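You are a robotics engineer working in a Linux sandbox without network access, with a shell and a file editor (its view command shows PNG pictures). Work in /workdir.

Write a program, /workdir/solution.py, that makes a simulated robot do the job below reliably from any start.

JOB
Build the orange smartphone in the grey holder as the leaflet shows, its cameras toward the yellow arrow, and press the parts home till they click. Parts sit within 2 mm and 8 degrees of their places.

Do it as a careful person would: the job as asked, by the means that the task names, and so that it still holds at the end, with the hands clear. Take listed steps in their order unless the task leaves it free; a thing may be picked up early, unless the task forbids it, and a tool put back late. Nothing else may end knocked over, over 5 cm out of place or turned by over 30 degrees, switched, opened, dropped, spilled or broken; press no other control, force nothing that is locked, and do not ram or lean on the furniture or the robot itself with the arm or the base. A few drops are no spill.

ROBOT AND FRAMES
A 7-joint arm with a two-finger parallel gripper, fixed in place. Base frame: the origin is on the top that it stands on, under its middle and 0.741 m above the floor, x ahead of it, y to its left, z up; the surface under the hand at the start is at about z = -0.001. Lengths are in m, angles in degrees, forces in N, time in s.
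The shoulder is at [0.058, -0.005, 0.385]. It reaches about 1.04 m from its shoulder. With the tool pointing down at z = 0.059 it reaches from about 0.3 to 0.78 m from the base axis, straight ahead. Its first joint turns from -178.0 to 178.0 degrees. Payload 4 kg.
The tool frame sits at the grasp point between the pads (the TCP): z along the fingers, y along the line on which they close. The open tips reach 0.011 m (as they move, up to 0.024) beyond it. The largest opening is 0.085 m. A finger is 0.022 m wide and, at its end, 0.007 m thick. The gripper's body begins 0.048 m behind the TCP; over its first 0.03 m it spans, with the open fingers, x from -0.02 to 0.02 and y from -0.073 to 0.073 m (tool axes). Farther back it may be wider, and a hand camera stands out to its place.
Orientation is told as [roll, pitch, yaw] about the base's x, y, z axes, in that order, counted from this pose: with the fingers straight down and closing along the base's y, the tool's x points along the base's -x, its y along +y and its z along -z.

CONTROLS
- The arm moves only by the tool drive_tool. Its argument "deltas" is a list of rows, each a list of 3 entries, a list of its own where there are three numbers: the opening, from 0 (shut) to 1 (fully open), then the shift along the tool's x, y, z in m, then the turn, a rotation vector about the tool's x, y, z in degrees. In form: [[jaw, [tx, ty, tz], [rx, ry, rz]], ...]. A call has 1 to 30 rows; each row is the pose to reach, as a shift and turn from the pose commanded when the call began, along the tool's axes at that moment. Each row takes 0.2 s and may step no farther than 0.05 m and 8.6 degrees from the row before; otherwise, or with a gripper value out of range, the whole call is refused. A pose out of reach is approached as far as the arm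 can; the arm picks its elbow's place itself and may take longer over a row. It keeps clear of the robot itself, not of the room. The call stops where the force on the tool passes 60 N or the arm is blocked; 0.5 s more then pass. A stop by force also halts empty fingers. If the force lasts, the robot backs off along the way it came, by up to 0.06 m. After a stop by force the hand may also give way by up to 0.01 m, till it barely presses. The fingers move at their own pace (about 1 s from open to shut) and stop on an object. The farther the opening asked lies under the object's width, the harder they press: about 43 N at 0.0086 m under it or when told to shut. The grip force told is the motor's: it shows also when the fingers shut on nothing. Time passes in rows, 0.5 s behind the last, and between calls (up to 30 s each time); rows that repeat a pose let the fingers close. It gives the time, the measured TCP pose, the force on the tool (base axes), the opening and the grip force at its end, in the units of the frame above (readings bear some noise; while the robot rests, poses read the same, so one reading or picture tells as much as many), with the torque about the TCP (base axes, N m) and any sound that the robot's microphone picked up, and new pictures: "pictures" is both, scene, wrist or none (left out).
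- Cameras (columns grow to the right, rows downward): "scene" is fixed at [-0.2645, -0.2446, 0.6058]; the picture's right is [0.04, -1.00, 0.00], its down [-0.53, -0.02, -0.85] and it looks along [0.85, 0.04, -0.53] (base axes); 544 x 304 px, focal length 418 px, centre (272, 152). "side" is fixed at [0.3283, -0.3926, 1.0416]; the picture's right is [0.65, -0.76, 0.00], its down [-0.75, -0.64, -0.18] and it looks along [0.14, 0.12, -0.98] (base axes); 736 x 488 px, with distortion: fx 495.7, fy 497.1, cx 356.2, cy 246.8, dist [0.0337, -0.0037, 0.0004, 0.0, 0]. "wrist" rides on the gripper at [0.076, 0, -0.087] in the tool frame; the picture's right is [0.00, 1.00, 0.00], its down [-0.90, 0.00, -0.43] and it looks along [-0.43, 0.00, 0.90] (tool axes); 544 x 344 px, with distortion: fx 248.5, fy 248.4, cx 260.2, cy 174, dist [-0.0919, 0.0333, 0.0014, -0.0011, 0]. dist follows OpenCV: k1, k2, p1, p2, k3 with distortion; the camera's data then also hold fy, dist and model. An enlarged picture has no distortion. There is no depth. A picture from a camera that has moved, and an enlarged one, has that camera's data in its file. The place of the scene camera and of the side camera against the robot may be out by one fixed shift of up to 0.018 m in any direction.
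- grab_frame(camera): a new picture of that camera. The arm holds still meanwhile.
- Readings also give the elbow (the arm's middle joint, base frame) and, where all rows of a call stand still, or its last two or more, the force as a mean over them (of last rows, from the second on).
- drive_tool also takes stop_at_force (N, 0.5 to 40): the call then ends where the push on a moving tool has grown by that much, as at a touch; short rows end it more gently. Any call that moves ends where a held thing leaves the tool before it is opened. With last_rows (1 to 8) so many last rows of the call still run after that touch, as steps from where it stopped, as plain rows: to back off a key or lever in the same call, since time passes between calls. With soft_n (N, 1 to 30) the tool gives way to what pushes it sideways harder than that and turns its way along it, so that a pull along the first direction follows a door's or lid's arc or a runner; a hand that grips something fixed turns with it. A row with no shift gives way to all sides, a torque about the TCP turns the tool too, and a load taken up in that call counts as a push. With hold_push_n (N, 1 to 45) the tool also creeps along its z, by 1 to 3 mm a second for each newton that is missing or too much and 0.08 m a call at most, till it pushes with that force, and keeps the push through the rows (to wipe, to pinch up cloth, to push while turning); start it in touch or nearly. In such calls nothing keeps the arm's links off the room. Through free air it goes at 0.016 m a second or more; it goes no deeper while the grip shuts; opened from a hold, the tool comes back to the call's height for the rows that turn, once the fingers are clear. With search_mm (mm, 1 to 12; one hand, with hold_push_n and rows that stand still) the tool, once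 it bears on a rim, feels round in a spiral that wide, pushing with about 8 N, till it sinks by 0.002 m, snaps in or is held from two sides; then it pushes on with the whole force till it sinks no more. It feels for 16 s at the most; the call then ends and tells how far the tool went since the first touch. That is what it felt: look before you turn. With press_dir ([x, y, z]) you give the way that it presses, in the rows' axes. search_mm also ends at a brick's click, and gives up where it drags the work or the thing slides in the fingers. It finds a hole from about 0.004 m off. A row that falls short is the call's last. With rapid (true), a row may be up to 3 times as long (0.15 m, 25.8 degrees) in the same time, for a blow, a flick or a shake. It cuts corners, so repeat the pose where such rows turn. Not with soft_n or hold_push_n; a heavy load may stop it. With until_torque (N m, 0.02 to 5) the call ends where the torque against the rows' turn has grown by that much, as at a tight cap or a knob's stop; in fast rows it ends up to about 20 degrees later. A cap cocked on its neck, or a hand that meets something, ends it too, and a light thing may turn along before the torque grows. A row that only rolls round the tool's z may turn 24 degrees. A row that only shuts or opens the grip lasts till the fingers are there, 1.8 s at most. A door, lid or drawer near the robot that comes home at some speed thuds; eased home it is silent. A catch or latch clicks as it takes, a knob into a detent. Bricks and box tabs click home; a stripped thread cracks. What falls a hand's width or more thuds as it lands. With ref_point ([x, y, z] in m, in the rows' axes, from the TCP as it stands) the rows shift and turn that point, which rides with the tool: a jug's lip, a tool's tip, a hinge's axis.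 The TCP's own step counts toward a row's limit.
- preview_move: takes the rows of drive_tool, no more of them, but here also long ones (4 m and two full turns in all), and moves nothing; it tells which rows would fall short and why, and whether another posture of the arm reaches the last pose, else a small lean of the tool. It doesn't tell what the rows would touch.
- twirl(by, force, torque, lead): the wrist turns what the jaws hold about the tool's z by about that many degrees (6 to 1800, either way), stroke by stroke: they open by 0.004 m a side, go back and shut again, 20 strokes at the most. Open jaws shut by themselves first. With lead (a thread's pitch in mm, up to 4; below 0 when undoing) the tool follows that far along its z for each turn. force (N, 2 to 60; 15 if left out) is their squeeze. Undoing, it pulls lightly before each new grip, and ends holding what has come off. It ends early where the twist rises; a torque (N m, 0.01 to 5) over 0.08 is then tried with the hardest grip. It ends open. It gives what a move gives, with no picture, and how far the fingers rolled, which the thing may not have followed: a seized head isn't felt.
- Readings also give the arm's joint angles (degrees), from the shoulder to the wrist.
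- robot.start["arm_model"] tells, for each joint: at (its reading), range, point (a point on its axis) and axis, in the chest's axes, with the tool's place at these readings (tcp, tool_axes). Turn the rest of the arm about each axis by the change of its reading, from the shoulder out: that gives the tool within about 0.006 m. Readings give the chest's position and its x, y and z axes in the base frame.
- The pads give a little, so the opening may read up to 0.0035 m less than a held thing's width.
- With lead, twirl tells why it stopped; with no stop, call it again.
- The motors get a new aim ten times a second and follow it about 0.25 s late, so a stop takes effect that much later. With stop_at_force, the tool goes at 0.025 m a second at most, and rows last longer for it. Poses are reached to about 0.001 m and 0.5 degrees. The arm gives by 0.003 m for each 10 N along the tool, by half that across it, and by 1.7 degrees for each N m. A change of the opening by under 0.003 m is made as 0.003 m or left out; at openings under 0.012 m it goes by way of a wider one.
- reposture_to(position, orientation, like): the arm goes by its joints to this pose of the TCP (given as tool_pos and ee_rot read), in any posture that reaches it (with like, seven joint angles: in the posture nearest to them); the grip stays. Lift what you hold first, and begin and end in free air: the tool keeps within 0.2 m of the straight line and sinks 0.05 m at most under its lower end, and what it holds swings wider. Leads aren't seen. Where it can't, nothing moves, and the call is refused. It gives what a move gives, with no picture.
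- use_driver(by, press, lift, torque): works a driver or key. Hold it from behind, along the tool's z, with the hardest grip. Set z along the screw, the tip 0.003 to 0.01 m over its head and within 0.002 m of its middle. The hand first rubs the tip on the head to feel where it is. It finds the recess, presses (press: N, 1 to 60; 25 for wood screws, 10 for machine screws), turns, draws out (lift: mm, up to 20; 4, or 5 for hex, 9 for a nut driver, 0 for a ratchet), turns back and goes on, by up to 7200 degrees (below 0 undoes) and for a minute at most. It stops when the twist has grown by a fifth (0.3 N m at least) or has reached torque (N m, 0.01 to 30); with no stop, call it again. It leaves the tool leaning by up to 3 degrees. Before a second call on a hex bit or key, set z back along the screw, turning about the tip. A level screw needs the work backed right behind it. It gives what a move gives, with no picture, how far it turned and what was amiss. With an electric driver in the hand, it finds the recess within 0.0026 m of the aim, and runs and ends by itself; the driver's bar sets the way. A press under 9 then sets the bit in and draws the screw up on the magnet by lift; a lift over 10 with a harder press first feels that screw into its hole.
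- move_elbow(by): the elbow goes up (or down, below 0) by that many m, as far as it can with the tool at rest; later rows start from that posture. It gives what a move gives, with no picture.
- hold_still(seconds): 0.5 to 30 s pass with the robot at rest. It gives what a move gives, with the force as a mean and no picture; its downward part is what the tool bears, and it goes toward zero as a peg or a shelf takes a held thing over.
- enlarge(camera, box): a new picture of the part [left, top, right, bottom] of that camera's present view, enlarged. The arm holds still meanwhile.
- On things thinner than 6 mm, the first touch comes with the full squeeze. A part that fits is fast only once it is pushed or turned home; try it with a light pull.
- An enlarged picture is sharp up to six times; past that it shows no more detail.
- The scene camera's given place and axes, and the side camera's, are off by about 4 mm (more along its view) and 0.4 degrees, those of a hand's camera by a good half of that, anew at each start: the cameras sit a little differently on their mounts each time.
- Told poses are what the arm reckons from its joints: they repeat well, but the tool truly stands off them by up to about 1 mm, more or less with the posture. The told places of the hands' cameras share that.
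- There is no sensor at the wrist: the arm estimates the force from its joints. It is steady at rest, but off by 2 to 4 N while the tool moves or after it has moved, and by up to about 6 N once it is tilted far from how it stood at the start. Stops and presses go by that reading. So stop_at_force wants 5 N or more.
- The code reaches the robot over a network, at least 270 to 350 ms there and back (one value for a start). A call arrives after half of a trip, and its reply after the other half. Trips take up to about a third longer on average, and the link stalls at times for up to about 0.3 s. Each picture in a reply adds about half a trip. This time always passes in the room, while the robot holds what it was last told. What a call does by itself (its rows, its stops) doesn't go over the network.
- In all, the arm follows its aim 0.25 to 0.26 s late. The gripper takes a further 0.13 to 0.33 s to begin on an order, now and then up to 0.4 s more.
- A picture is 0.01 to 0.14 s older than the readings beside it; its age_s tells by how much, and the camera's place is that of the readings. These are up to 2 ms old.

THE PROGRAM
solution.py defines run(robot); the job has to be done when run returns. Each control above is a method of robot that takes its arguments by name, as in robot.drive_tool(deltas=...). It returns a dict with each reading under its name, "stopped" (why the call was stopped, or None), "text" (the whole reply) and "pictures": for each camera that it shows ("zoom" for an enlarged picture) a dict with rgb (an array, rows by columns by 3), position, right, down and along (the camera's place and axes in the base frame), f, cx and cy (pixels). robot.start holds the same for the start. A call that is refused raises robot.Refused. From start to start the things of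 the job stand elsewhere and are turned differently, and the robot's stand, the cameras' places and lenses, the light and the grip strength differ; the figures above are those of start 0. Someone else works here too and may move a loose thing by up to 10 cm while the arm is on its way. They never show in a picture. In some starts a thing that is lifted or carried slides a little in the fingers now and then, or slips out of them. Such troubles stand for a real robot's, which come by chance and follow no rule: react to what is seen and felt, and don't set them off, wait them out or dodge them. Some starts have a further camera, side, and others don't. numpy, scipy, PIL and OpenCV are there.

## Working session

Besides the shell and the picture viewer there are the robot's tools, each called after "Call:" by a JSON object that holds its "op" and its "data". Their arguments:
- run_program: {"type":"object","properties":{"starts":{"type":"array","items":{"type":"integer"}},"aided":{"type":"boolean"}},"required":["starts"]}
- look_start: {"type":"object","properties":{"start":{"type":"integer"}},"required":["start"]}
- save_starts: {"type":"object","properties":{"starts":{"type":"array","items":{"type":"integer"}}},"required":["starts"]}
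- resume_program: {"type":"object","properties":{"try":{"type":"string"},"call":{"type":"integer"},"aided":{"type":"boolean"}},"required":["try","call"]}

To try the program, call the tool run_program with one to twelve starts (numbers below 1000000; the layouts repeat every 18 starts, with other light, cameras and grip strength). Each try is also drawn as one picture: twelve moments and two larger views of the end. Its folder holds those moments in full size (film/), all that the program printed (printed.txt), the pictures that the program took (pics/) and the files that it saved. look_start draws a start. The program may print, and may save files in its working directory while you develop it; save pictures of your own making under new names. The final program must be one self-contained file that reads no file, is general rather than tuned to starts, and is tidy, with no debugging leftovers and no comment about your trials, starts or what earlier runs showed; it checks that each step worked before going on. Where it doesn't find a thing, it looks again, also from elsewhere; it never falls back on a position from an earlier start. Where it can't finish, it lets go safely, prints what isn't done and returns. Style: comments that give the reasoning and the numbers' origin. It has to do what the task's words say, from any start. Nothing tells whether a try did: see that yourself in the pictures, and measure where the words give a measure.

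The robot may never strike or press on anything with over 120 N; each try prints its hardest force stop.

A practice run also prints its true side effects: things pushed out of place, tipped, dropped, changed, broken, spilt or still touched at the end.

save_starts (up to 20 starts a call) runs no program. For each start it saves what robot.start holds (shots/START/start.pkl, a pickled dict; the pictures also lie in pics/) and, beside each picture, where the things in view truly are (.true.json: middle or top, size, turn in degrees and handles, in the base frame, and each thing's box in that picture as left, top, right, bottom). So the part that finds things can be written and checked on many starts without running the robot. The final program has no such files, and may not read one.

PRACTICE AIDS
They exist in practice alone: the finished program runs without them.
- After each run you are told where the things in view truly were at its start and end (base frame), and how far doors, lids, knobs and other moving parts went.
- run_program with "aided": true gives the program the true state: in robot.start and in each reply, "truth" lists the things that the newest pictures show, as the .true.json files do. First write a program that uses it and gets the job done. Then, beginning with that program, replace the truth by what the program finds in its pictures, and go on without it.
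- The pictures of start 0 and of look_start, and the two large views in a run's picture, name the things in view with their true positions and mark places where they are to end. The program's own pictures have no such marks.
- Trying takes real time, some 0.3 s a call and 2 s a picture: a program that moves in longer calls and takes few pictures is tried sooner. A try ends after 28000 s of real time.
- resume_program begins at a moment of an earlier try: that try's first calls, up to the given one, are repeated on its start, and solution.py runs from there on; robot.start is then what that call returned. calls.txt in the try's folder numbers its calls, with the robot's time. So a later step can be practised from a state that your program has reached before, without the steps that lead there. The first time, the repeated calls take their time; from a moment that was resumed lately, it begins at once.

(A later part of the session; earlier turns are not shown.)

```bash
cd /workdir && sed -n 1,330p src/6_job.py
```

```text
# ------------------------------------------------------------------- the job

PLAY = 2.5  # between a part and each open pad
BITE = 4.2  # with less of a part's side between them, the chamfered tips tend to ride up over it
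SQUEEZE = 9.0  # an opening so far under a part's width gives the full grip
BEAR = 1.5  # a fingertip that drags a part is sent so far below the touch; the arm gives 1 mm for about 2.5 N
LEANS = sorted([*range(-20, 20, 4), *range(20, 61, 5)], key=abs)  # the camera is on the high side above 0
OVER = (65, -57)  # the utmost leans at which the hand's body, and its camera, still clear the table


class Grip:
    """A way to hold a part.

    The pads close along the y axis of `origin`, a pose in the part's axes. The hand is shifted along
    the pads and leant about that axis. The tips' lowest corner is `foot` above the origin.
    """

    def __init__(self, width, origin, shift, lean, foot, side=BITE):
        self.width, self.origin, self.shift, self.lean, self.side = width, origin, shift, lean, side
        angle, tip = np.radians(abs(lean)) + 1e-9, fingertip(width)
        # Leaning pads meet the part only on either side of their low corner; that stretch is centred.
        ahead, behind = min((side - foot) / np.tan(angle), 2 * PAD * np.cos(angle)), (side - foot) * np.tan(angle)
        middle = np.sign(lean) * (PAD * np.cos(angle) + (behind - ahead) / 2)
        self.T = origin @ pose((shift - middle, 0, foot + PAD * np.sin(angle)), (0, lean, 0)) @ DOWN @ level(z=-tip)
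        # The fingers' outline as (distance from the pad, height above the tip), from gripping to open.
        play, half = PLAY * (width > 0), PAD + 0.8 * (abs(lean) < 15)
        outline = [(0.5, 0.9), (1.4, 0), (2.6, 0), (3.8, 0)] + [
            (u + play, h) for u, h in ((3.8, 0), (5.4, 1.6), (7, 3.2), (11, 10), (13, 14), (17, 21))]
        self.points = carry(self.T, [(x, s * (width / 2 + u), tip - h) for u, h in outline for s in (1, -1)
                                     for x in np.linspace(-half, half, 12)])

    def bite(self, edge):
        """How deep between the pads some 3 mm of an edge lie; its points are 1 mm apart."""
        x, _, z = carry(inv(self.T), edge).T
        inside = (PAD - abs(x)) * (1 if abs(self.lean) > 30 else 9)  # a pad that leans far bites with its side
        return np.sort(np.minimum(fingertip(self.width) - z, inside + 1.4 * (inside > 0)))[-4]


def handles(shape, face, T):
    """The four ways to grip a face of a shape that lies at T, each for a hand that stands as upright as it can.

    Yields the grip's origin, the width, the length, the height, and points along the top edge.
    """
    for yaw in (0, 90, 180, 270):
        length, width = (face.h, face.w) if yaw % 180 else (face.w, face.h)
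        middle, top = level(face.x, face.y, 0, yaw), min(face.z + 0.3 + shape.legs * bool(yaw % 180), shape.height)
        righted = pose(turn=(0, np.degrees(np.arctan2(*(T @ middle)[2, [0, 2]])), 0))
        x, _, z = carry(inv(righted), [(u * length / 2, 0, v) for u in (-1, 1) for v in (0, top)]).T
        straight = max(length / 2 - face.r, 1.5)
        edge = carry(middle, [(u, 0, top) for u in np.linspace(-straight, straight, int(2 * straight) + 1)])
        yield middle @ righted @ pose((x.mean(), 0, z.min())), width, length, np.ptp(z), edge


@dataclass
class Hold:
    """A part in the hand, and what is to become of it."""
    part: Model
    grip: Grip
    release: float  # the hand's lean if the part is laid aside
    direct: bool = False  # whether it can go straight to its seat
    T: np.ndarray = None  # its pose in the tool's axes
    taken: np.ndarray = None  # the same before it was lifted


class Job:
    def __init__(self, robot):
        self.arm = Arm(robot)
        self.bench = Bench(robot, self.arm)
        self.at = self.bench.at
        self.hold = None
        self.built, self.clicked = [], []  # the steps that are done, and those of them that a catch holds
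        self.tried = []  # the hand's poses in the latest grips, as long as they fail
        self.dragged = []  # the places that parts were dragged from and toward
        self.dazzled = []  # the hand's poses in which the camera did not make out what it held
        self.tosses = itertools.cycle((-48, -53, -43, -57))  # a small part that is turned over drops and may bounce back

    def seat(self, step):
        return self.at[step.base] @ step.seat

    def travel(self, goal):
        self.arm.travel(goal, self.bench.table + CARRY)

    def above(self, T):
        return raised(T, max(self.bench.table + CARRY - T[2, 3], 12))

    def reaches(self, T):
        """Whether the arm gets to a pose and above it, short of the wrist's stops at 175 and 117 degrees."""
        arm, above = self.arm, self.above(T)
        return min(arm.leeway(T), arm.leeway(above)) > 4 and abs(arm.twist(T)) < 168 and arm.bend(above) < 105

    def feel(self, hand, doubt):
        """Touches down with the shut fingers within `doubt` of a pose of the hand; returns how much higher that was."""
        arm = self.arm
        arm.jaw = 0
        self.travel(raised(hand, doubt + 2))
        if not arm.touch(2 * doubt + 8):
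            raise Trouble("there is nothing under the fingers")
        return arm.T[2, 3] - hand[2, 3]

    def prepare(self):
        """Finds the work, the true place of the hand's camera, and the holder's height."""
        arm, bench = self.arm, self.bench
        bench.find_holder()
        bench.survey([FRAME])
        if FRAME not in self.at:
            bench.search(FRAME)
        # The shut fingers stand out against the frame, and show where the camera sits on the hand.
        self.travel(arm.within_reach(arm.upright(*self.at[FRAME][:2, 3], bench.table + CARRY)))
        sides = np.array([[0, 0, 1, PAD], [1, 0, 0, 0], [0, 1, 0, 3.6], [0, 0, 0, 1.0]])
        view = arm.look(carry(arm.T @ sides, FINGERS.corners(8)))
        view.boxes = []
        sightings = spot(view, FINGERS, arm.T @ sides, 8, 0, (4, 4, 4, 0.01, 0.01, 0.01))
        if not sightings:
            raise Trouble("the camera does not make out the fingers")
        # The seam between the pads narrows with the grip's strength, so colours count for more than edges here.
        fingers = max(sightings, key=lambda s: s.score * likeness(view, FINGERS, s.T) ** 4)
        arm.mount = pose(sides[:3, 3] - (inv(arm.T) @ fingers.T)[:3, 3]) @ arm.mount
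        # The fingers are too small to tell the camera's distance well. The frame tells it, once it is touched.
        bench.examine(FRAME)
        T = self.at[FRAME]
        height = T[2, 3] + self.feel(level(*carry(T, (0, 0, FLOOR + fingertip(0))), yaw_of(arm.T)) @ DOWN, 4)
        arm.rise(12)
        bench.examine(FRAME)
        ray = sides[:3, 3] - arm.mount[:3, 3]
        arm.mount = pose(ray / ray[2] * (self.at[FRAME][2, 3] - height)) @ arm.mount
        self.at[HOLDER][2, 3] += self.feel(arm.upright(*carry(self.at[HOLDER], (0, 0, BED + fingertip(0)))), 12)
        bench.table = self.at[HOLDER][2, 3]
        arm.move(arm.within_reach(raised(arm.T, 110) @ level(-30)))
        sightings = spot(arm.look(), HOLDER, self.at[HOLDER], 20, 10, FLAT)
        if not sightings or sightings[0].score < 0.4:
            raise Trouble("the holder is not where it seemed")
        self.at[HOLDER] = flattened(sightings[0].T)
        bench.survey([step.part for step in STEPS[1:]])
        if NARROW_BRACKET in self.at:  # an empty stand hardly shows; on the mat, the wide bracket's is 48 mm from this one's
            bench.note_stand(WIDE_BRACKET, self.at[NARROW_BRACKET] @ level(y=-48), bench.table + MAT + STAND)

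    def grips(self, part, leans):
        """The ways to take a part as it lies, each with the first of `leans` that works, and their costs."""
        arm, bench, T, shape = self.arm, self.bench, self.at[part], self.bench.shape(part)
        ground = carry(T, shape.corners())[:, 2].min()
        on_stand = ground > bench.table + MAT + 2.5 and bench.vacant(T[:3, 3], 0, *(set(self.at) - {HOLDER}))
        # Off its stand the port board is too thin for the tips, and is taken by the sides of its socket.
        face = shape.faces[1 if shape is PORT_BOARD and not on_stand and tilt_of(T) < 8 else 0]
        for origin, width, length, side, edge in handles(shape, face, T):
            if tilt_of(T @ origin) > 40 or face is PORT_BOARD.faces[1] and width != face.w:
                continue
            within = max(length / 2 - face.r - PAD, PAD - length / 2, 5.5)
            shifts = {s * shift for shift in (0, within / 2, within, length / 2 - face.r + PAD - 4.5) for s in (1, -1)}
            for shift, foot in itertools.product(shifts, {np.clip(side - BITE, -1.7, limit) for limit in (0.3, side)}):
                for lean in leans if width < OPEN - 10 else ():
                    grip = Grip(width, origin, shift, lean, foot, side)
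                    hand, points = T @ grip.T, carry(T, grip.points)
                    if lean and foot > 0.3 or not self.reaches(hand):
                        continue
                    lift = max(bench.overlap(points, part), ground - STAND * on_stand - points[:, 2].min(),
                               (shape.height_at(grip.points) - grip.points[:, 2]).max(), 0)
                    bite, doubts = grip.bite(edge - lift * T[2, :3]), bench.doubts(hand)
                    if bite > 1.6 and doubts < 7 and bench.overlap(carry(hand, HULL), part) - lift < -2:
                        failed = sum(apart(hand, P) < 15 and abs(wrap(yaw_of(inv(hand) @ P), 180)) < 20 for P in self.tried)
                        flimsy = (part.legs or part is PORT_BOARD) and width < length  # by the long edges of a thin plate
                        yield grip, (0.3 * abs(shift) / within + 2 * (abs(shift) > within) + abs(shift) / 40
                                     + abs(lean - leans[0]) / 8 + tilt_of(T @ origin) / 6 + 0.3 * (foot > 0.3)
                                     + 3 * max(BITE - bite, 0) + lift / 10 + 0.4 * doubts + 2 * failed + 2 * flimsy
                                     + 4 * bench.hidden(part, self.above(hand))
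                                     + min(abs(arm.twist(hand) - arm.twist(arm.T)), 90) / 200)
                        break

    def plan(self, step):
        """The best way to take a part, or None if it is out of reach as it lies."""
        arm, bench, part, options = self.arm, self.bench, step.part, []
        T, shape = self.at[part], bench.shape(part)
        there = raised(self.seat(step), max(step.hover - step.sink - 0.15, 1.8))
        for grip, cost in self.grips(part, LEANS):
            flat = np.degrees(np.arctan2(grip.T[2, 0], -grip.T[2, 2]))
            if tilt_of(T) > 50:  # it is tipped far enough to topple, from the pads' lower corner
                options.append((cost + np.sign(flat) * (grip.shift / 5 - 1), Hold(part, grip, np.clip(flat, -52, 55))))
            options.append((cost + 14, Hold(part, grip, np.clip(flat, -25, max(grip.lean, 25)))))
            if shape is part and tilt_of(T) < 0.5 and abs(grip.lean) <= 12 and self.reaches(there @ grip.T):
                drop = max(bench.overlap(carry(there, grip.points), part), 0)
                swing = abs(arm.twist(there @ grip.T) - arm.twist(T @ grip.T))
                hidden = inv(grip.T)[0, 3] < 1 - PAD  # from the camera, behind the fingers
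                hidden += sum(apart(there, P) < 50 and norm(turn_of(inv(P) @ there @ grip.T)) < 20 for P in self.dazzled) / 3
                options.append((cost + 1.5 * drop + 0.4 * bench.doubts(there @ grip.T) + swing / 600 + 3 * hidden,
                                Hold(part, grip, grip.lean, direct=True)))
        # A part on its face is taken by a hand that leans one way, and let go leaning the other way.
        # That brings it only a little past the vertical, so it is turned end over end, and topples best if slender.
        for grip, cost in self.grips(part, OVER[:1]) if shape is part.overturned[0] else ():
            if bench.roomy(T @ grip.T, part):
                stout = part.height / part.size.prod() * grip.width
                options.append((cost - grip.shift / 5 + 15 * stout - 6 + abs(arm.twist(T @ grip.T)) / 60,
                                Hold(part, grip, OVER[1])))
        return min(options, key=lambda option: option[0])[1] if options else None

    def swing(self, part):
        """Turns a far part toward the robot, so that a leaning hand can take it by its sides.

        Its near end is drawn in or, if something lies in the way of that, its far end is pushed out.
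        """
        arm, bench, T, ways = self.arm, self.bench, flattened(self.at[part]), []
        if part.size[0] > part.size[1]:
            T = T @ level(yaw=90)
        width, length = sorted(part.size)
        for outward in (False, True):
            toward = np.sign(carry(inv(T), arm.shoulder)) * (-1) ** outward
            start = level(*carry(T, toward * (-width / 2 - 18 - 12 * outward, 0.4 * length, 0)))
            swept = carry(T, toward * [(width / 2 + u * length, v * length, 0)
                                       for u in (0.1, 0.2, 0.3) for v in (0.1, 0.3, 0.5)])
            # Going outward, the tips' end faces push; they have to be steep, or they slide over the part.
            poses = (start @ Grip(0, level(yaw=arm.heading(start @ DOWN)), 0, lean, 16, 16).T
                     for lean in LEANS if lean >= 40 or not outward)
            push = pose(T[:3, 0] * toward[0] * (16 + 0.3 * length))
            ways += [(0.2 * outward - bench.bare(swept, part).mean(), P, push) for P in poses
                     if self.reaches(raised(P, -16)) and self.reaches(push @ raised(P, -16))][:1]
        bench.lose(part, T)
        if not ways:
            bench.mirages.append((part, T))
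            return
        _, goal, push = min(ways, key=lambda way: way[0])
        arm.jaw = 0
        self.travel(goal)
        arm.touch(26)
        arm.rise(4.5)  # the first 2.5 mm only unload the joints
        arm.drive(line(arm.T, push @ arm.T, 4), stop_at_force=12)
        arm.move(self.above(arm.T))

    def drag_out(self, part):
        """Drags a part that the fingers cannot get round to the most open ground near it."""
        arm, bench, T, shape = self.arm, self.bench, self.at[part], self.bench.shape(part)
        corners = carry(T, shape.corners(-2))
        foot = level(*corners.mean(0)[:2], corners[:, 2].min() + 1.2)
        corners[:, 2] = foot[2, 3]
        around = lattice(foot, 6, (part.size.max() / 2 + 12) / 6).reshape(-1, 3)
        self.tried, ways = [], []
        bench.mirages.append((part, T))
        self.put_finger_on(part, raised(foot, np.ptp(carry(T, shape.corners())[:, 2]) - 1.2 - part.height),
                           turns=15, along=PAD + shape.size.min() / 2 - 1.5, across=shape.size.min() / 4)
        for yaw in range(0, 360, 15):
            for shift in carry(level(yaw=yaw), [(far, 0, 0) for far in range(10, 121, 5)]):
                crowding = (bench.depths(around + shift, part) > 0).mean()
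                blocked = (bench.depths(corners + shift, part) > 0).mean()
                again = sum(apart(pose(shift) @ foot, P) < 20 for P in self.dragged)
                ways.append((crowding + blocked + 0.2 * again + norm(shift) / 500 + (arm.leeway(pose(shift) @ arm.T) < 10), *shift))
                if blocked > 0.3:
                    break
        shift, start = pose(min(ways)[1:]), raised(arm.T, -BEAR)
        bench.lose(part, shift @ T)
        self.dragged += [foot, shift @ foot]
        arm.drive([start, start] + line(start, shift @ start, 5), rest=1, stop_at_force=12)
        arm.rise(20)

    def approach(self, step):
        """Goes above a part until a look from there confirms the way to take it; returns that way and the view."""
        arm, bench, part, view = self.arm, self.bench, step.part, None
        others = [other.part for other in STEPS if other not in self.built and other is not step]
        if len(self.tried) == 2 and others:  # one of them may have been moved into the fingers' way
            bench.survey(others)
        for k in range(10):
            if part not in self.at:
                bench.search(part)
            hold = self.plan(step)
            if hold is None and norm(arm.wrist(arm.upright(*self.at[part][:3, 3]))) > arm.spans[1] - 30:
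                self.swing(part)
                continue
            if view and (hold is None or len(self.tried) > 2):
                self.drag_out(part)
                view = None
                continue
            hands = [self.at[part] @ hold.grip.T] if hold else [
                arm.upright(*self.at[part][:3, 3], twist) for twist in (0, -75, 75, -150, 150)]
            goal = arm.within_reach(min(map(self.above, hands), key=lambda hand: bench.hidden(part, hand)))
            if hold and view and arm.is_at(goal, 16):
                return hold, view
            arm.jaw = min(hold.grip.width + 30, OPEN) if hold else OPEN  # out of the camera's way
            self.travel(goal)
            T, shape = self.at[part], bench.shape(part)
            view = bench.examine(part)
            if tilt_of(T) < 1 < tilt_of(self.at[part]):  # what it leans on may be a mat that has shifted
                bench.oversee(T[:3, 3])
                continue
            moved = abs(carry(inv(T) @ self.at[part], shape.corners()) - shape.corners()).max()
            if hold and k > 1 and bench.shape(part) is shape and moved < k + 1:  # two ways may be equally good
                return hold, view
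        raise Trouble(f"there is no way to take the {part.name}")

    def pick(self, step):
        arm, bench, part = self.arm, self.bench, step.part
        hold, view = self.approach(step)
        T, shape, grip = self.at[part], bench.shape(part), hold.grip
        points = carry(T, grip.points)
        ground = points[:, 2].min() + bench.overlap(points, part)
        start = raised(T @ grip.T, max(ground - points[:, 2].min(), 0) + 4)
        arm.jaw = grip.width + 2 * PLAY
        arm.follow(line(arm.T, raised(start, grip.side + 4)) + [raised(start, grip.side + 2), raised(start, grip.side - 1), start])
        # The camera is vague about heights, so the open fingers feel for the ground, unless another part is there.
        felt = bench.vacant(points, 0, part, HOLDER).all() and arm.touch(STAND + 14)
        if felt:
            tips = carry(arm.T, [(x, y * (arm.opening / 2 + 2.6), fingertip(arm.opening))
                                 for x in (-PAD, PAD) for y in (-1, 1)])[:, 2]
            ground = min(tips.mean(), tips.min() + 0.2)
        stand = ground + STAND - part.legs * (shape is part)  # legs hang over a stand
        under_tips = max(shape.height_at(grip.points).max(), 0)
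        small, sink = part.size.max() < 30, 0
        # The heights that it may lie at, each with a bias: a small part that has never been moved is on its stand.
        heights = [(ground - under_tips, 0), (stand, -4 * (small and part not in bench.stands)),
                   (T[2, 3] + bench.overlap(carry(T, shape.corners(-1)[::2]), part), 2 + 4 * (len(self.tried) % 2))]
        height, _ = min(heights, key=lambda h: abs(h[0] - T[2, 3]) + h[1])
        if tilt_of(T) < 0.5 and abs(height - T[2, 3]) < (2.5 if shape is part and not small else 6):
            T = self.at[part] = flattened(fit(shape, [view], view.slide(T, height), FLAT)[0])
            if height == stand:
                bench.note_stand(part, T, ground + STAND)
        else:  # its pose is too uncertain: it is laid flat first; a small part is also taken as low down as may be
            hold.direct, sink = False, 8 if small else 0.8
        lift = ground - carry(T, grip.points)[:, 2].min() + 0.1
        arm.settle(raised(T @ grip.T, max(lift, -sink)), carry(inv(grip.T), shape.corners()), (0.45, 0.45, 0.25))
        hold.T = hold.taken = inv(arm.T) @ T
        self.hold = hold
        self.tried.append(arm.T)
        arm.grip(grip.width + 1.5)
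        # Tips that bear on the ground ride up less readily over a thin disc, or over the port's rounded socket.
        if under_tips or felt and lift > -0.3 and not part.folds and height != stand and grip.lean < 30:
            arm.rise(-4)
        arm.grip(grip.width - SQUEEZE)
        if abs(arm.opening - grip.width + 0.3) > 1.4:
            raise Trouble(f"the fingers missed the {part.name}")
        if hold.direct:
            self.check_hold(arm.look(carry(T, part.corners(24))), lifted=False)
            hold.taken = hold.T
        arm.drive([raised(arm.T, 2), raised(arm.T, 5)] + line(raised(arm.T, 5), self.above(arm.T), 10))
        del self.at[part], self.tried[:]
```

```bash
cd /workdir && sed -n 330,700p src/6_job.py
```

```text
    def check_hold(self, view, lifted=True):
        """Measures how the part sits in the hand. The pads centre it, but not along their width."""
        arm, hold = self.arm, self.hold
        planned, view.shade = inv(hold.grip.T), 1.4  # little light gets between the fingers
        guess = arm.T @ planned @ flattened(hold.grip.T @ hold.taken)
        for sighting in spot(view, hold.part, guess, 5, 3, HELD):
            T = sighting.T
            # In one picture a slide down the pads looks like a shift along them, but a carried part slides down.
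            if lifted and apart(T, guess) > 0.4:
                lower = (fit(hold.part, [view], view.slide(T, T[2, 3] - by), HELD)[0] for by in np.arange(0, 3.5, 0.2))
                T = min(lower, key=lambda P: apart(P, guess))
            T = inv(arm.T) @ T
            if sighting.score > 0.3 and abs(T[1, 3] - planned[1, 3]) < 1 and arm.opening > hold.grip.width - 2:
                hold.T = T
                return
        self.dazzled.append(arm.T)
        raise Trouble(f"the {hold.part.name} does not sit in the fingers")

    def let_go(self):
        arm, hold = self.arm, self.hold
        self.at[hold.part], self.hold = arm.T @ hold.T, None
        arm.grip(hold.grip.width + 2 * PLAY - 1)
        # A part that is tipped topples toward the hand, which therefore backs off along the fingers.
        back = hold.grip.side + 9 + hold.part.size.max() / 2 * (tilt_of(arm.T) > 45)
        arm.drive(line(arm.T, arm.T @ level(z=-back) if tilt_of(arm.T) > 45 else raised(arm.T, back), 10))

    def can_turn_over(self, T):
        """Whether a hand that leans all the way could take something from about T."""
        hands = (T @ Grip(0, np.eye(4), shift, OVER[0], 0).T for shift in (-10, 10))
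        return all(self.reaches(hand) and self.bench.roomy(hand, None) for hand in hands)

    def lay_aside(self):
        """Lays the held part on bare table, where the hand can take it again as it likes."""
        arm, bench, hold, part = self.arm, self.bench, self.hold, self.hold.part
        turning = hold.release == OVER[1]
        hand = pose(turn=(0, next(self.tosses) if turning and part.size.max() < 30 else hold.release, 0)) @ DOWN
        corners = carry(hand @ hold.T, bench.shape(part).corners())
        body = np.vstack([carry(inv(hold.grip.T), hold.grip.points), HULL + (0, 0, 3)])
        extent = np.ptp(corners, axis=0)
        # It topples from its lowest edge, and then takes up more room on that side.
        fall = np.hypot(extent[0], extent[2]) - extent[0]
        way = np.sign(corners[:, 0].mean() - corners[corners[:, 2].argmin(), 0])
        hand = level(*-corners.mean(0)[:2] - (way * fall / 2, 0), -min(*corners[:, 2], *carry(hand, body)[:, 2])) @ hand
        half = (extent + (fall, 0, 0)) / 2 + (12 if part.size.max() > 80 else 22)
        footprint = lattice(np.eye(4), 7, 1 / 7).reshape(-1, 3) * half
        still_overturned = bench.shape(part) is part.overturned[0] and not turning

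        def fits(place):
            return (self.reaches(place @ hand) and bench.bare(carry(place, footprint)).all()
                    and (-26 < hold.release < 46 or bench.roomy(place @ hand, None))
                    and (not still_overturned or self.can_turn_over(place)))

        points = carry(self.at[HOLDER], [(x, y, 0) for x in range(-300, 401, 15) for y in range(-300, 141, 15)])
        places = [arm.upright(*point, twist) @ DOWN for point in points[bench.bare(points)]
                  if arm.leeway(raised(arm.upright(*point), 25)) > 25 for twist in range(-125, 126, 25)]
        places.sort(key=lambda place: apart(place, arm.T) + 2 * abs(arm.twist(place @ DOWN) - arm.twist(arm.T)))
        places = list(itertools.islice(filter(fits, places), 40))
        if not places:
            raise Trouble(f"there is no room to lay the {part.name} down")
        place = min(places, key=lambda place: bench.doubts(place @ hand))
        arm.travel(raised(place @ hand, 14), bench.table + CARRY + fall)
        arm.touch(14 if turning else 24)  # the camera is not to touch
        rolled = arm.opening < hold.grip.width - 2
        self.let_go()
        if rolled or abs(hold.release - hold.grip.lean) > 40 or tilt_of(self.at[part]) > 5:
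            bench.note(part, part, place)  # it has toppled, and how is left to the next look
            bench.fallen.add(part)

    def locate(self, base, view):
        """Measures the thing that a part goes onto. What is built on it helps, though each part may sit a little off."""
        if base is HOLDER:  # which is screwed down
            return
        base = FRAME if base is MAIN_BOARD else base  # too little of the board shows beside a shield
        on_it = [step for step in STEPS if step.part in self.at and step.base in (base, MAIN_BOARD) and step.part is not base]
        things = [base] + [step.part for step in on_it if step in self.built and base is FRAME]
        views = [view.behind([step.part.box(self.at[step.part], 0.6) for step in on_it if step.part is not thing])
                 for thing in things]
        seats = [inv(self.at[base]) @ self.at[thing] for thing in things]

        def measure(guess):
            def sights(x):
                moves = [level(dx, dy, 0, yaw) for dx, dy, yaw in x.reshape(-1, 3)]
                return [(view, thing, guess @ moves[0] @ seat @ move)
                        for view, thing, seat, move in zip(views, things, seats, [np.eye(4)] + moves[1:])]

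            x, shares = adjust(sights, [1, 1, 1] + [0.12, 0.12, 0.6] * (len(things) - 1), reaches([view], guess, 1.2))
            return sum(np.square(shares)), sights(x)[0][2]

        # The frame has 1.5 mm of play in the holder, and a fit may stick on the wrong one of two near edges.
        score, T = max((measure(self.at[base] @ level(*shift)) for shift in ((0, 0), (1, 1), (1, -1), (-1, 1), (-1, -1))),
                       key=lambda result: result[0] * 0.8 ** apart(result[1], self.at[base]))
        if score < 0.1:
            raise Trouble(f"the {base.name} is not where it was")
        self.at[base] = T
        for step in self.built:
            if step.part not in (base, FRAME):
                self.at[step.part] = self.seat(step)

    def place(self, step):
        arm, hold, part = self.arm, self.hold, step.part

        def aim():
            there = raised(self.seat(step), step.hover)
            fingers = carry(there @ inv(hold.T) @ inv(hold.grip.T), hold.grip.points)
            return raised(there, max(self.bench.overlap(fingers, part) + 0.35, 0))

        hidden = part is COVER  # it hides the frame, which is therefore measured from beside it
        self.travel(arm.within_reach(raised(aim(), 7) @ inv(hold.T) @ level(0, 75 * hidden, -20 * hidden)))
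        if hidden:
            view = arm.look(carry(self.at[step.base], step.base.corners(3)))
            self.locate(step.base, view.behind([part.box(arm.T @ hold.T, 1)]))
            # The cover also has to pass the holder's corner blocks, so its turn is split between the two.
            self.at[FRAME] = self.at[FRAME] @ level(yaw=yaw_of(inv(self.at[FRAME]) @ self.at[HOLDER]) / 2)
            arm.move(raised(aim(), 7) @ inv(hold.T))
        for k in range(10):
            view = arm.look(carry(aim(), part.corners(24)))
            self.check_hold(view)
            if not hidden:
                self.locate(step.base, view.behind([part.box(arm.T @ hold.T, 1)]))
            # The seats leave 0.3 mm all round, and the bevels a little more.
            miss = abs(carry(inv(aim()) @ arm.T @ hold.T, part.corners()) - part.corners()).max(0)
            if arm.bears() or k and miss[:2].max() < 0.22 + 0.02 * k and miss[2] < 0.6 + 0.1 * k:
                break
            goal, corners = aim() @ inv(hold.T), carry(hold.T, part.corners())
            arm.jog(goal, corners, (0.13, 0.13, 0.35), lift=4.5)
            arm.settle(goal, corners, (0.3, 0.3, 0.35), lift=4.5)
        if step.sink:
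            arm.touch(step.sink)
        self.let_go()

    def look_down_on(self, thing, T):
        """A picture from almost straight above; the larger the thing, the farther up and aside the fingers go."""
        arm, size = self.arm, thing.size.max()
        arm.jaw = 0
        over = level(*T[:2, 3], self.bench.table + CARRY + 0.55 * max(size - 25, 0), yaw_of(arm.T)) @ DOWN
        if tilt_of(arm.T) > 15 or abs(arm.twist(over)) > 165 or apart(arm.T, over) > 150:
            over = arm.upright(*over[:3, 3], np.clip(arm.twist(arm.T), -120, 120))
        self.travel(arm.within_reach(over @ level(-45)))
        return arm.look(carry(T, thing.corners(max(20 - size / 8, 5))))

    def inspect(self, step):
        """Measures a part near its seat; returns how far off its middle and its worst corner are, and how far it is turned."""
        part, seat = step.part, raised(self.seat(step), max(step.proud, 0.5))
        self.at[part] = seat
        for again in (False, True):
            view = self.bench.examine(part) if again else self.look_down_on(part, seat)
            sightings = spot(view, part, seat, 10, 25, AFAR if part is SENSOR else FLAT)  # its bevel may or may not show
            if sightings and sightings[0].score > (SURE if again else LIKELY):
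                break
        else:
            self.bench.fallen.add(part)
            raise Trouble(f"the {part.name} does not lie flat at its seat")
        self.bench.note(part, part, view.slide(flattened(sightings[0].T), seat[2, 3]))
        if part is not COVER:
            self.locate(step.base, view)
        miss = inv(self.seat(step)) @ self.at[part]
        corner = abs(carry(miss, part.corners()) - part.corners())[:, :2].max()
        return norm(miss[:2, 3]), corner, abs(yaw_of(miss)) * bool(part.folds)

    def put_finger_on(self, part, T, turns=90, along=7.0, across=0.0):
        """Touches a part that lies at about T; returns how much higher it truly lies.

        To keep clear of other things, the pads may stand so far off its middle, `along` and `across` their width.
        """
        arm, top = self.arm, FLOOR if part is FRAME else part.height
        stances = [(shift, 0) for shift in np.linspace(-along, along, 2 * int(along / 3) + 1)] + [(0, 20), (0, 40)]
        grips = [Grip(0, level(yaw=yaw) @ level(y=y), *stance, top, top)
                 for yaw in range(0, 360, turns) for y in {0, across, -across} for stance in stances]
        hand = T @ min(grips, key=lambda g: (
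            999 * (not self.reaches(T @ g.T)) + 5 * max(self.bench.overlap(carry(T, g.points), part) + 1.9, 0) + g.lean
            + abs(g.shift) / 20 + norm(g.origin[:2, 3]) / 10 + abs(arm.twist(T @ g.T) - arm.twist(arm.T)) / 200)).T
        return self.feel(hand, 3)

    def nudge(self, step, wiggle):
        """Drags a part to its seat under a fingertip."""
        arm, T, seat = self.arm, self.at[step.part], self.seat(step)
        # The cover is too long to turn with a finger on its middle; it is taken by the end that is farther off.
        ends = [level(y=y * (step.part is COVER)) for y in (-45, 45)]
        misses = [apart(T @ end, seat @ end) for end in ends]
        self.put_finger_on(step.part, T @ ends[np.argmax(misses)] if max(misses) > 1.5 * apart(T, seat) else T)
        start = raised(arm.T, -BEAR)
        end = raised(seat, T[2, 3] - seat[2, 3]) @ inv(T) @ start
        circle = [level(0.9 * np.cos(t), 0.9 * np.sin(t)) @ end for t in np.repeat(np.linspace(0, 2 * np.pi, 7), 2)]
        arm.drive([start, start] + line(start, end, 0.7, 2)[:22] + [end], rest=1)
        if wiggle:
            arm.drive(circle + [end])
        arm.rise(12)

    def press(self, step, clicks):
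        """Presses a part with the shut fingers; returns whether it is home. `clicks` were heard before its own."""
        arm, part, seat = self.arm, step.part, self.seat(step)
        proud = self.put_finger_on(part, raised(seat, 1.4)) + 1.4
        start, sent, clicked = arm.T, np.zeros(3), False
        if part is FRAME and abs(proud) < 1:
            self.at[FRAME][2, 3] = seat[2, 3] + proud
        # A catch needs up to 45 N, and clicks half way in, so one more step follows. A loose part is only made sure of.
        with contextlib.suppress(Trouble):  # the robot's force limit may end the press early
            while not clicked and arm.force[2] < (52 if step.proud else 12) and sent[2] > -38:
                clicked = arm.clicks > clicks
                # The joints give so that the tips drift sideways as they press; each step takes that back.
                move = np.append(start[:2, 3] - arm.T[:2, 3] + arm.force[:2] / 8, -3 if arm.force[2] < 40 else -2)
                arm.drive([pose(move) @ arm.T], rest=1)
                sent += move
        relieved = pose(-sent) @ arm.T
        arm.drive(line(arm.T, relieved, 8) + [raised(relieved, 8)])
        return arm.clicks > clicks or proud < 0.6

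    def seat_part(self, step):
        """Gets a part that lies at its seat home."""
        arm, clicks, play, misses = self.arm, self.arm.clicks, 1.0 * (step.part is FRAME), []
        while True:
            middle, corner, askew = self.inspect(step)
            lined_up = middle < 0.8 + play and corner < 1.0 + play and askew < 5  # a catch would also take it 9 degrees askew
            if (lined_up or arm.clicks > clicks) and self.press(step, clicks):
                break
            stuck = len(misses) > 3 or len(misses) > 1 and middle > max(1.5, 0.8 * misses[-2])
            if stuck or step.part is GLASS and middle > 2.5:  # dragged so far, its edge would catch on its seat's
                self.bench.fallen.add(step.part)
                raise Trouble(f"the {step.part.name} does not go home as it lies")
            self.nudge(step, wiggle=bool(misses) or middle < 0.8)
            misses.append(middle)
        self.built.append(step)
        if arm.clicks > clicks:
            self.clicked.append(step)
            self.at[step.part] = self.seat(step)

    def audit(self):
        """Parts without a catch may have been jolted out of their pockets; any that look so are seated again."""
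        def score(step, view):
            seat = self.seat(step)
            return max([s.score for s in spot(view, step.part, seat, 3, 6, FLAT) if apart(s.T, seat) < 1.2], default=0)

        view = self.look_down_on(FRAME, self.at[FRAME])
        self.locate(FRAME, view)
        loose = [step for step in STEPS[:0:-1]
                 if step in self.built and step not in self.clicked and not self.bench.covered(step.part)]
        # A part that leans on its pocket's wall may look right from above, so before the cover goes on all are felt.
        if any(step not in self.built for step in STEPS if COVER not in (step.part, step.base)):
            # In the wide picture an empty pocket may pass for a steel part.
            loose = [step for step in loose if score(step, view) < CERTAIN
                     and score(step, self.arm.look(carry(self.seat(step), step.part.corners(16)))) < LIKELY]
        for step in loose:
            self.built.remove(step)
            self.seat_part(step)

    def lies_at_seat(self, step):
        miss = inv(self.seat(step)) @ self.at[step.part]
        return norm(miss[:2, 3]) < 9 and abs(yaw_of(miss)) < 25 and step.part not in self.bench.fallen

    def fit_part(self, step):
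        if step.part not in self.at:
            self.bench.search(step.part)
        if not self.lies_at_seat(step):
            self.pick(step)
            if not self.hold.direct:
                self.lay_aside()
                return
            self.place(step)
        self.seat_part(step)
        if step.base in (FRAME, MAIN_BOARD) and step.part is not COVER:
            self.audit()

    def recover(self):
        """Gets the hand empty and clear after a step that went wrong."""
        arm, hold = self.arm, self.hold
        if hold and hold.part in self.at:
            self.hold = None
            arm.grip(hold.grip.width + 2 * PLAY)
        elif hold and not arm.holds():
            self.hold = None
            self.bench.lose(hold.part, arm.T @ hold.T)
        arm.move(arm.within_reach(self.above(arm.T)))
        if self.hold:
            self.lay_aside()

    def attempt(self, action, *arguments):
        """Returns whether an action went through; if not, the hand is left clear for the next one."""
        try:
            if self.hold:
                self.recover()
            action(*arguments)
            return True
        except Trouble as trouble:
            print(trouble)
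        with contextlib.suppress(Trouble):
            self.recover()
        return False

    def build(self):
        if not any(self.attempt(self.prepare) for _ in range(3)):
            raise Trouble("the work could not be made out")
        tries = dict.fromkeys(STEPS, 0)
        while len(self.built) < len(STEPS):
            step = next(step for step in STEPS if step not in self.built)
            tries[step] += 1
            if tries[step] > 30:  # each go at turning a part over may take three
                raise Trouble(f"the {step.part.name} does not go in")
            self.attempt(self.fit_part, step)

    def withdraw(self):
        """Sets down whatever is still in the hand, and takes the hand away."""
        arm = self.arm
        if self.hold:
            arm.touch(arm.T[2, 3] - self.bench.table)
            self.let_go()
        arm.move(arm.within_reach(raised(arm.T, max(200 - arm.T[2, 3], 0))))


def run(robot):
    job = Job(robot)
    for stage in (job.build, job.withdraw):
        try:
            stage()
        except Trouble as trouble:
            print(f"Stopping: {trouble}.")
    missing = [step.part.name for step in STEPS if step not in job.built]
    print(f"Not fitted: {', '.join(missing)}." if missing else "The phone is built.")
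```

```bash
cd /workdir && cat dev/q.sh dev/l.sh dev/w.sh; dev/q.sh 088_start76 745 1144 260 | cut -c1-260 | head -150
```

```text
#!/bin/bash
# q.sh RUN_startN from to [width]: terse log
/workdir/dev/l.sh $1 $2 $3 | sed 's/<[a-z_0-9<]*//; s/ t [0-9.]* / /; s/ \[[-0-9]* [-0-9]* [-0-9]* [-0-9 ]*\]//; s/ {box.*//; s/{stop_at_force: [0-9.]*}//' | grep -v "# fit\|# spot" | cut -c1-${4:-150}
#!/bin/bash
# l.sh [run] [from to] : log of the run, compact
r=$(ls -d /workdir/runs/${1}* | head -1); sed -e 's/<run//g' -e 's/<<module>//' -e 's/, / /g' -e 's/  */ /g' -e 's/^\([0-9]*\) drive</\1 /' -e 's/np.float64(\([^)]*\))/\1/g' -e 's/<fit_part//; s/<_fp2//; s/<build//; s/<_look2//; s/<g / /; s/: the force on the tool changed b//' -e "s/'//g" $r/log.txt | awk -v a=${2:-0} -v b=${3:-99999} '/^[0-9]+ /{n=$1} n+0>=a && n+0<=b' | grep -v "genexpr\|shows_face\|look<search\|look<tiles\|readings [0-9]* \[\]" | cut -c1-170
#!/bin/bash
# w.sh run cols scale start:n ...   (n = call; the last picture at or before it; suffix r = raw)
rm -f /tmp/m.png
python3 - "$@" <<'P'
import sys,os,pickle,cv2,numpy as np
sys.path.insert(0,'/workdir/dev'); from mont import mont
ims=[]
for a in sys.argv[4:]:
    *R,s,n=a.split(":"); r=f"/workdir/runs/{(R or sys.argv[1:])[0]}_start{s}"; k=int(n.strip('r'))
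    while not os.path.exists(f'{r}/v/{k}.pkl'): k-=1
    f=f'{r}/v/{k}.jpg'
    im=cv2.imread(f) if os.path.exists(f) and 'r' not in n else np.ascontiguousarray(pickle.load(open(f'{r}/v/{k}.pkl','rb'))['rgb'][...,::-1])
    im[:24,:130]=0; cv2.putText(im,f'{s}:{k}',(4,20),0,.8,(255,255,255),2); ims.append(im)
mont(ims,int(sys.argv[2]),'/tmp/m.png',float(sys.argv[3]))
P
745 touch 15  [348.5 -448.0 46.3] [0.2 0.0 7.5] F [1.6 0.5 1.6] o 0.0 31.9 row 12 
 # RES feel 745 z 22.76 off -2.00
746 press 2 [348.5 -448.1 46.2] [0.3 0.0 7.5] F [0.3 2.3 7.2] o 0.0 31.5 
747 press 2 [348.6 -448.1 46.1] [0.2 0.0 7.5] F [-1.1 3.1 12.6] o 0.0 32.4 
748 press 5 [348.5 -447.6 54.6] [0.1 -0.1 7.5] F [2.0 0.7 1.3] o 0.0 26.0 
749 follow 6 [372.2 -445.3 65.7] [0.0 -0.1 7.3] F [1.3 -0.1 0.8] o 0.0 26.7 
750 look
 # RES inspect 750 memory card reader [0.46 -0.15 0.5 -0.14 0.0]
751 follow 17 [328.2 -458.6 65.4] [-0.2 0.1 97.2] F [0.7 0.3 1.4] o 0.0 25.9 
752 follow 4 [328.4 -457.8 53.3] [0.2 -0.2 97.2] F [-0.2 0.4 0.4] o 0.0 26.5 
753 touch 15  [328.5 -458.2 46.5] [0.2 -0.2 97.2] F [0.0 0.1 0.9] o 0.0 32.0 row 12 
 # RES feel 753 z 22.96 off -1.80
754 press 2 [328.6 -458.5 46.3] [0.2 -0.2 97.2] F [-0.9 1.4 5.9] o 0.0 32.1 
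755 press 2 [328.6 -458.5 46.3] [0.2 -0.1 97.2] F [-1.4 1.6 10.8] o 0.0 32.0 
756 press 2 [328.6 -458.5 46.1] [0.2 -0.2 97.2] F [-2.3 3.3 16.6] o 0.0 32.0 
757 press 6 [328.5 -457.8 54.1] [0.2 -0.2 97.2] F [0.6 0.1 -0.3] o 0.0 26.6 
758 follow 7 [305.8 -408.8 65.9] [0.2 0.4 97.2] F [0.6 0.3 0.4] o 0.0 26.4 
759 look
 # RES inspect 759 vibration motor [0.45 -0.07 0.5 -0.16 0.0]
760 follow 7 [313.3 -460.1 65.4] [-0.1 -0.2 97.7] F [0.6 0.3 0.9] o 0.0 26.2 
761 follow 4 [313.5 -460.0 53.7] [-0.1 -0.2 97.2] F [0.4 -0.3 1.1] o 0.0 26.6 
762 touch 15  [313.6 -460.5 46.7] [-0.1 -0.2 97.2] F [0.9 0.5 1.0] o 0.0 31.5 row 12 
 # RES feel 762 z 23.16 off -1.80
763 press 2 [313.7 -460.7 46.6] [-0.1 -0.2 97.2] F [0.2 1.9 6.3] o 0.0 31.8 
764 press 2 [313.7 -460.6 46.5] [-0.2 -0.1 97.2] F [-0.5 2.0 11.4] o 0.0 31.4 
765 press 2 [313.7 -460.7 46.3] [-0.2 -0.2 97.2] F [-1.4 3.6 16.9] o 0.0 32.3 
766 press 6 [313.5 -460.3 54.7] [-0.1 -0.1 97.2] F [1.1 0.1 0.8] o 0.0 26.3 
767 follow 9 [387.7 -374.5 65.6] [0.1 0.1 97.2] F [0.7 0.4 0.7] o 0.0 26.6 
768 look
 # RES shift 0.8
 # RES inspect 768 earpiece [0.04 0.25 0.5 -0.02 0.0]
769 follow 17 [396.7 -419.4 65.1] [0.0 0.0 7.2] F [1.0 0.3 0.3] o 0.0 26.5 
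770 follow 4 [396.0 -419.4 54.2] [0.0 0.0 7.2] F [1.7 -0.3 0.3] o 0.0 26.5 
771 touch 15  [396.4 -419.8 46.7] [0.0 0.0 7.2] F [1.0 0.5 1.2] o 0.0 32.1 row 12 
 # RES feel 771 z 23.16 off -1.80
772 press 2 [396.6 -419.9 46.6] [0.0 0.0 7.2] F [0.1 1.6 6.4] o 0.0 31.5 
773 press 2 [396.6 -419.9 46.5] [-0.1 -0.1 7.2] F [-0.6 2.8 11.9] o 0.0 31.8 
774 press 2 [396.6 -419.9 46.4] [-0.2 0.0 7.2] F [-2.2 3.5 17.0] o 0.0 32.6 
775 press 6 [396.3 -419.8 54.5] [0.0 0.0 7.2] F [1.2 0.8 0.8] o 0.0 26.3 
776 follow 7 [437.8 -438.1 65.8] [0.0 0.0 7.2] F [1.4 -1.0 0.1] o 0.0 26.4 
777 look
 # RES inspect 777 headphone jack [0.43 0.86 0.5 1.05 0.0]
778 follow 7 [397.6 -443.6 65.7] [0.0 0.0 8.3] F [0.9 -0.5 0.7] o 0.0 26.3 
779 follow 4 [397.1 -444.1 53.5] [0.0 0.0 8.3] F [0.5 -0.8 0.6] o 0.0 26.3 
780 touch 15  [396.5 -444.4 47.6] [0.0 0.0 8.3] F [-0.1 -0.6 1.3] o 0.0 31.7 row 11 
 # RES feel 780 z 24.06 off -0.80
781 nudge 6 [396.5 -444.6 47.5] [-0.1 -0.1 7.3] F [0.1 -0.5 4.7] o 0.0 31.5 
 # RES true 782 earpiece BAD (4.7 1.6 -34 0)
782 rise 5 [396.1 -443.7 57.6] [0.0 0.0 7.2] F [0.3 -0.5 0.0] o 0.0 27.2 
 # RES nudge 782
783 follow 7 [437.0 -438.6 66.1] [0.0 0.0 7.2] F [-0.2 0.6 1.3] o 0.0 26.7 
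784 look
 # RES inspect 784 headphone jack [0.16 0.02 0.5 1.02 0.0]
785 follow 7 [400.0 -442.2 65.7] [0.0 0.0 7.2] F [1.3 0.1 0.4] o 0.0 26.5 
786 follow 4 [399.8 -442.5 54.5] [0.0 0.0 7.2] F [1.3 0.3 0.7] o 0.0 26.8 
787 touch 15  [400.1 -442.6 47.5] [0.0 0.0 7.2] F [0.5 0.4 2.1] o 0.0 32.0 row 12 
 # RES feel 787 z 23.96 off -1.80
788 press 2 [400.3 -442.9 47.4] [0.0 0.0 7.2] F [0.5 1.1 6.8] o 0.0 31.6 
789 press 2 [400.4 -443.0 47.2] [0.0 0.0 7.2] F [-1.0 2.8 12.3] o 0.0 32.4 
790 press 5 [399.9 -442.8 55.2] [0.0 0.0 7.2] F [0.7 0.2 0.9] o 0.0 26.4 
 # RES ====== orange cover call 790 real 1257
 # RES plan orange cover 0 [478.37 -763.78 -6.34 -21.4 0.0] None
 # RES true 791 headphone ok (0.8 0.6 1 0)
791 follow 28 [540.0 -729.4 65.7] [0.0 29.2 123.5] F [1.1 -0.1 1.5] o 0.0 26.4 
792 follow 4 [538.4 -731.0 66.3] [-0.2 34.9 123.0] F [1.4 0.0 1.3] o 0.0 26.6 
793 follow 4 [538.3 -730.3 35.6] [0.3 35.1 123.3] F [0.8 0.6 1.6] o 0.0 25.9 
794 touch 27  [538.5 -730.8 19.1] [0.3 35.1 123.3] F [1.4 -0.3 2.2] o 0.0 26.1 row 24 
795 rise 4 [538.1 -730.2 23.2] [0.3 35.1 123.3] F [0.3 0.5 1.2] o 0.0 26.5 
796 swing 17  [488.1 -710.7 23.6] [0.3 35.1 123.3] F [2.0 -0.5 1.0] o 0.0 26.2 
797 follow 5 [488.2 -710.9 65.7] [0.3 35.1 123.3] F [0.5 0.2 0.1] o 0.0 26.6 
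 # RES swing
798 follow 28 [394.6 -602.6 309.7] [0.2 0.0 -164.3] F [1.6 -0.9 2.0] o 0.0 26.3 
799 follow 5 [382.3 -587.6 310.1] [-0.2 0.4 -151.4] F [1.3 -0.6 1.4] o 0.0 26.6 
800 look
 # readings 802 [(0.76 0 [452.9 -761.68 -4.04 -2.85 3.11]) (0.76 0 [452.9 -761.66 -3.99 -2.85 3.12])]
 # RES search 802 [452.93 -763.15 -6.84 -2.85 0.0] cpu 114
 # RES plan orange cover 0 [452.93 -763.15 -6.84 -2.85 0.0] (w 59 yaw 90 shift 0.0 lean 35 foot 0 turn tip35 doubts 0)
803 follow 28 [451.7 -758.3 66.0] [0.3 29.4 87.4] F [1.3 -0.1 0.6] o 85.3 0.1 
804 follow 4 [453.9 -758.8 65.8] [-0.2 34.8 87.1] F [1.0 -0.1 0.4] o 85.3 0.0 
805 look
 # readings 805 [(0.92 0 [452.7 -761.54 -6.1 -2.96 0.57]) (0.92 0 [452.7 -761.54 -6.1 -2.96 0.57])]
 # RES examine 805 0 [452.69 -761.64 -6.15 -2.97 0.0]
 # RES plan orange cover 0 [452.69 -761.64 -6.15 -2.97 0.0] (w 59 yaw 90 shift 0.0 lean 35 foot 0 turn tip35 doubts 0)
806 follow 7 [452.5 -756.7 19.6] [0.1 35.2 87.3] F [2.1 0.8 0.2] o 64.4 0.1 
807 touch 22  [453.0 -757.0 14.1] [0.0 35.1 87.2] F [1.4 1.1 0.6] o 64.4 0.2 row 12 
808 jog 6 [452.4 -756.7 15.3] [0.1 35.2 87.3] F [1.1 0.6 0.4] o 64.4 0.0 
809 jog 8 [453.0 -756.9 15.8] [0.1 35.2 87.3] F [1.2 0.5 0.8] o 64.4 0.1 
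810 grip 1 [453.0 -756.9 15.7] [0.1 35.2 87.3] F [1.4 0.5 1.0] o 60.3 0.0 
811 grip 1 [453.0 -756.8 15.9] [0.1 35.2 87.3] F [1.5 0.4 0.8] o 58.9 41.3 
812 pick 10 [452.7 -756.5 65.4] [0.1 35.2 87.3] F [0.7 -0.4 0.9] o 58.9 41.0 
813 follow 16 [136.4 -692.6 66.1] [0.4 35.0 46.2] F [1.7 -0.4 1.1] o 58.9 40.6 
814 follow 4 [136.7 -692.8 30.2] [-0.4 35.1 45.6] F [-0.1 -0.1 -0.3] o 58.9 41.0 
815 touch 25  [137.3 -693.3 16.2] [-0.3 35.2 45.6] F [0.1 0.0 0.3] o 58.9 41.3 row 20 
816 grip 1 [137.0 -691.9 16.2] [-0.3 35.1 45.6] F [-0.3 -0.4 -0.5] o 63.2 0.1 
817 let_go 5 [136.8 -692.4 32.5] [-0.3 35.1 45.6] F [-0.1 -0.3 -1.0] o 63.2 0.1 
 # RES ====== orange cover call 817 real 1301
 # RES plan orange cover 0 [134.02 -696.72 -5.96 -44.44 0.33] (w 59 yaw 90 shift 0.0 lean 0 foot 0 turn 0 doubts 0)
818 follow 14 [134.2 -697.0 65.6] [-0.5 -0.2 45.9] F [-0.1 0.2 0.8] o 85.3 0.0 
819 look
 # readings 819 [(0.93 0 [133.86 -694.98 -6.56 -44.33 0.26]) (0.93 0 [133.86 -694.98 -6.55 -44.33 0.27])]
 # RES examine 819 0 [133.75 -695.09 -6.34 -44.33 0.0]
 # RES plan orange cover 0 [133.75 -695.09 -6.34 -44.33 0.0] (w 59 yaw 90 shift 0.0 lean 0 foot 0 turn 0 doubts 0)
820 follow 7 [133.7 -694.7 16.7] [0.0 0.0 45.4] F [0.8 -0.5 1.2] o 64.1 0.0 
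821 touch 22  [133.8 -694.8 11.3] [0.0 0.0 45.4] F [0.2 0.4 1.2] o 64.1 0.2 row 12 
822 jog 6 [133.8 -695.3 12.2] [0.0 0.0 45.4] F [1.2 0.0 0.5] o 64.1 0.0 
823 jog 6 [134.1 -695.1 13.1] [0.0 0.0 45.4] F [0.8 -0.2 0.8] o 64.1 0.0 
824 grip 1 [134.0 -695.0 13.0] [0.0 0.0 45.4] F [0.9 -0.4 0.8] o 61.2 0.0 
825 grip 1 [134.0 -695.0 13.2] [0.0 0.0 45.4] F [0.4 -0.1 0.9] o 59.2 33.6 
826 look
 # RES hold 826 [ 0.15 -0.26 -0.26] [-0.38 -0.03 0.4 ] o 59.2
 # RES slide 826 [ 0.1 -0.4 0. ]
827 pick 10 [133.7 -694.9 65.0] [0.0 0.0 45.4] F [0.6 -0.7 0.5] o 59.2 33.5 
828 follow 19 [331.2 -353.5 73.5] [0.3 -0.3 7.0] F [1.2 0.6 0.7] o 59.2 33.4 
829 look
 # RES shift 0.7
830 follow 5 [341.8 -427.7 54.9] [0.0 -0.3 6.6] F [1.1 0.4 0.7] o 59.2 33.2 
831 look
 # RES hold 831 [ 0.36 -0.44 -0.26] [-0.31 -0.09 0.4 ] o 59.2
832 jog 9 [340.8 -427.8 46.5] [-0.1 -0.2 7.0] F [1.1 -0.4 0.2] o 59.2 33.2 
833 jog 9 [341.5 -427.5 47.1] [-0.1 -0.2 7.0] F [1.4 -0.3 -0.4] o 59.2 33.5 
834 look
 # RES hold 834 [ 0.3 -0.27 -0.26] [-0.34 -0.14 0.39] o 59.2
835 touch 3  [341.7 -427.6 44.3] [-0.1 -0.2 7.0] F [1.9 -0.3 -0.2] o 59.2 33.2 
836 grip 1 [341.6 -427.6 44.3] [-0.1 -0.2 7.0] F [1.9 0.0 -0.2] o 63.2 0.0 
837 let_go 5 [341.9 -427.3 60.9] [-0.1 -0.2 7.0] F [1.0 -0.2 -0.6] o 63.2 0.1 
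838 follow 7 [385.5 -422.4 121.7] [0.0 -0.2 6.9] F [0.2 0.2 1.3] o 0.0 31.9 
839 look
 # RES inspect 839 orange cover [0.28 0.34 1.4 -0.09 0.0]
840 follow 7 [341.2 -428.3 65.8] [0.1 0.0 7.3] F [1.0 0.6 2.0] o 0.0 31.1 
841 follow 4 [341.1 -427.4 57.9] [0.1 0.0 7.3] F [0.7 0.3 1.6] o 0.0 31.9 
842 touch 15  [341.4 -427.9 54.0] [0.1 0.0 7.3] F [1.1 0.0 2.7] o 0.0 32.0 row 9y 
 # RES feel 842 z 30.46 off 1.10
843 press 2 [341.4 -428.1 53.8] [0.1 -0.2 7.3] F [0.3 1.3 7.5] o 0.0 32.0 
844 press 2 [341.5 -428.2 53.6] [0.0 -0.3 7.3] F [-1.8 2.0 13.4] o 0.0 31.9 
845 press 2 [341.5 -428.0 53.4] [-0.1 -0.5 7.3] F [-2.1 3.3 19.1] o 0.0 31.7 
846 press 2 [341.5 -428.0 53.3] [-0.1 -0.6 7.4] F [-1.8 3.6 22.5] o 0.0 32.0 
847 press 2 [341.5 -428.1 53.3] [-0.2 -0.6 7.3] F [-3.6 4.2 28.2] o 0.0 31.6 
848 press 2 [341.5 -428.1 53.2] [-0.3 -0.8 7.3] F [-3.8 5.1 33.6] o 0.0 32.1 
849 press 2 [341.4 -428.1 53.2] [-0.4 -0.9 7.4] F [-3.7 5.6 38.5] o 0.0 32.2 
850 press 2 [341.4 -428.0 53.1] [-0.6 -1.0 7.3] F [-4.2 5.5 44.0] o 0.0 31.9 
851 press 2 [341.3 -428.0 53.1] [-0.7 -1.1 7.3] F [-3.8 6.1 47.6] o 0.0 32.1 
852 press 2 [341.3 -427.9 53.0] [-1.0 -1.1 7.3] F [-3.8 5.3 50.8] o 0.0 32.0 
853 press 2 [341.3 -427.9 53.0] [-1.0 -1.2 7.4] F [-4.7 6.2 54.5] o 0.0 31.9 
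854 press 8 [342.0 -428.1 61.2] [0.0 0.1 7.3] F [1.1 -1.3 1.5] o 0.0 31.9 
855 follow 6 [341.4 -427.7 65.7] [0.0 0.1 7.3] F [1.1 -0.9 1.9] o 0.0 31.6 
856 follow 4 [341.5 -428.7 58.4] [0.0 0.1 7.3] F [1.1 -0.6 1.5] o 0.0 31.7 
857 touch 15  [342.0 -428.8 54.1] [0.0 0.1 7.3] F [0.5 -0.5 2.4] o 0.0 32.3 row 10 
 # RES feel 857 z 30.56 off 1.20
858 nudge 5 [341.9 -428.9 54.0] [-0.1 -0.1 7.3] F [1.0 0.1 5.4] o 0.0 32.1 
859 nudge 18 [341.9 -428.9 53.9] [-0.2 -0.1 7.3] F [0.3 -0.1 7.1] o 0.0 32.3 
```

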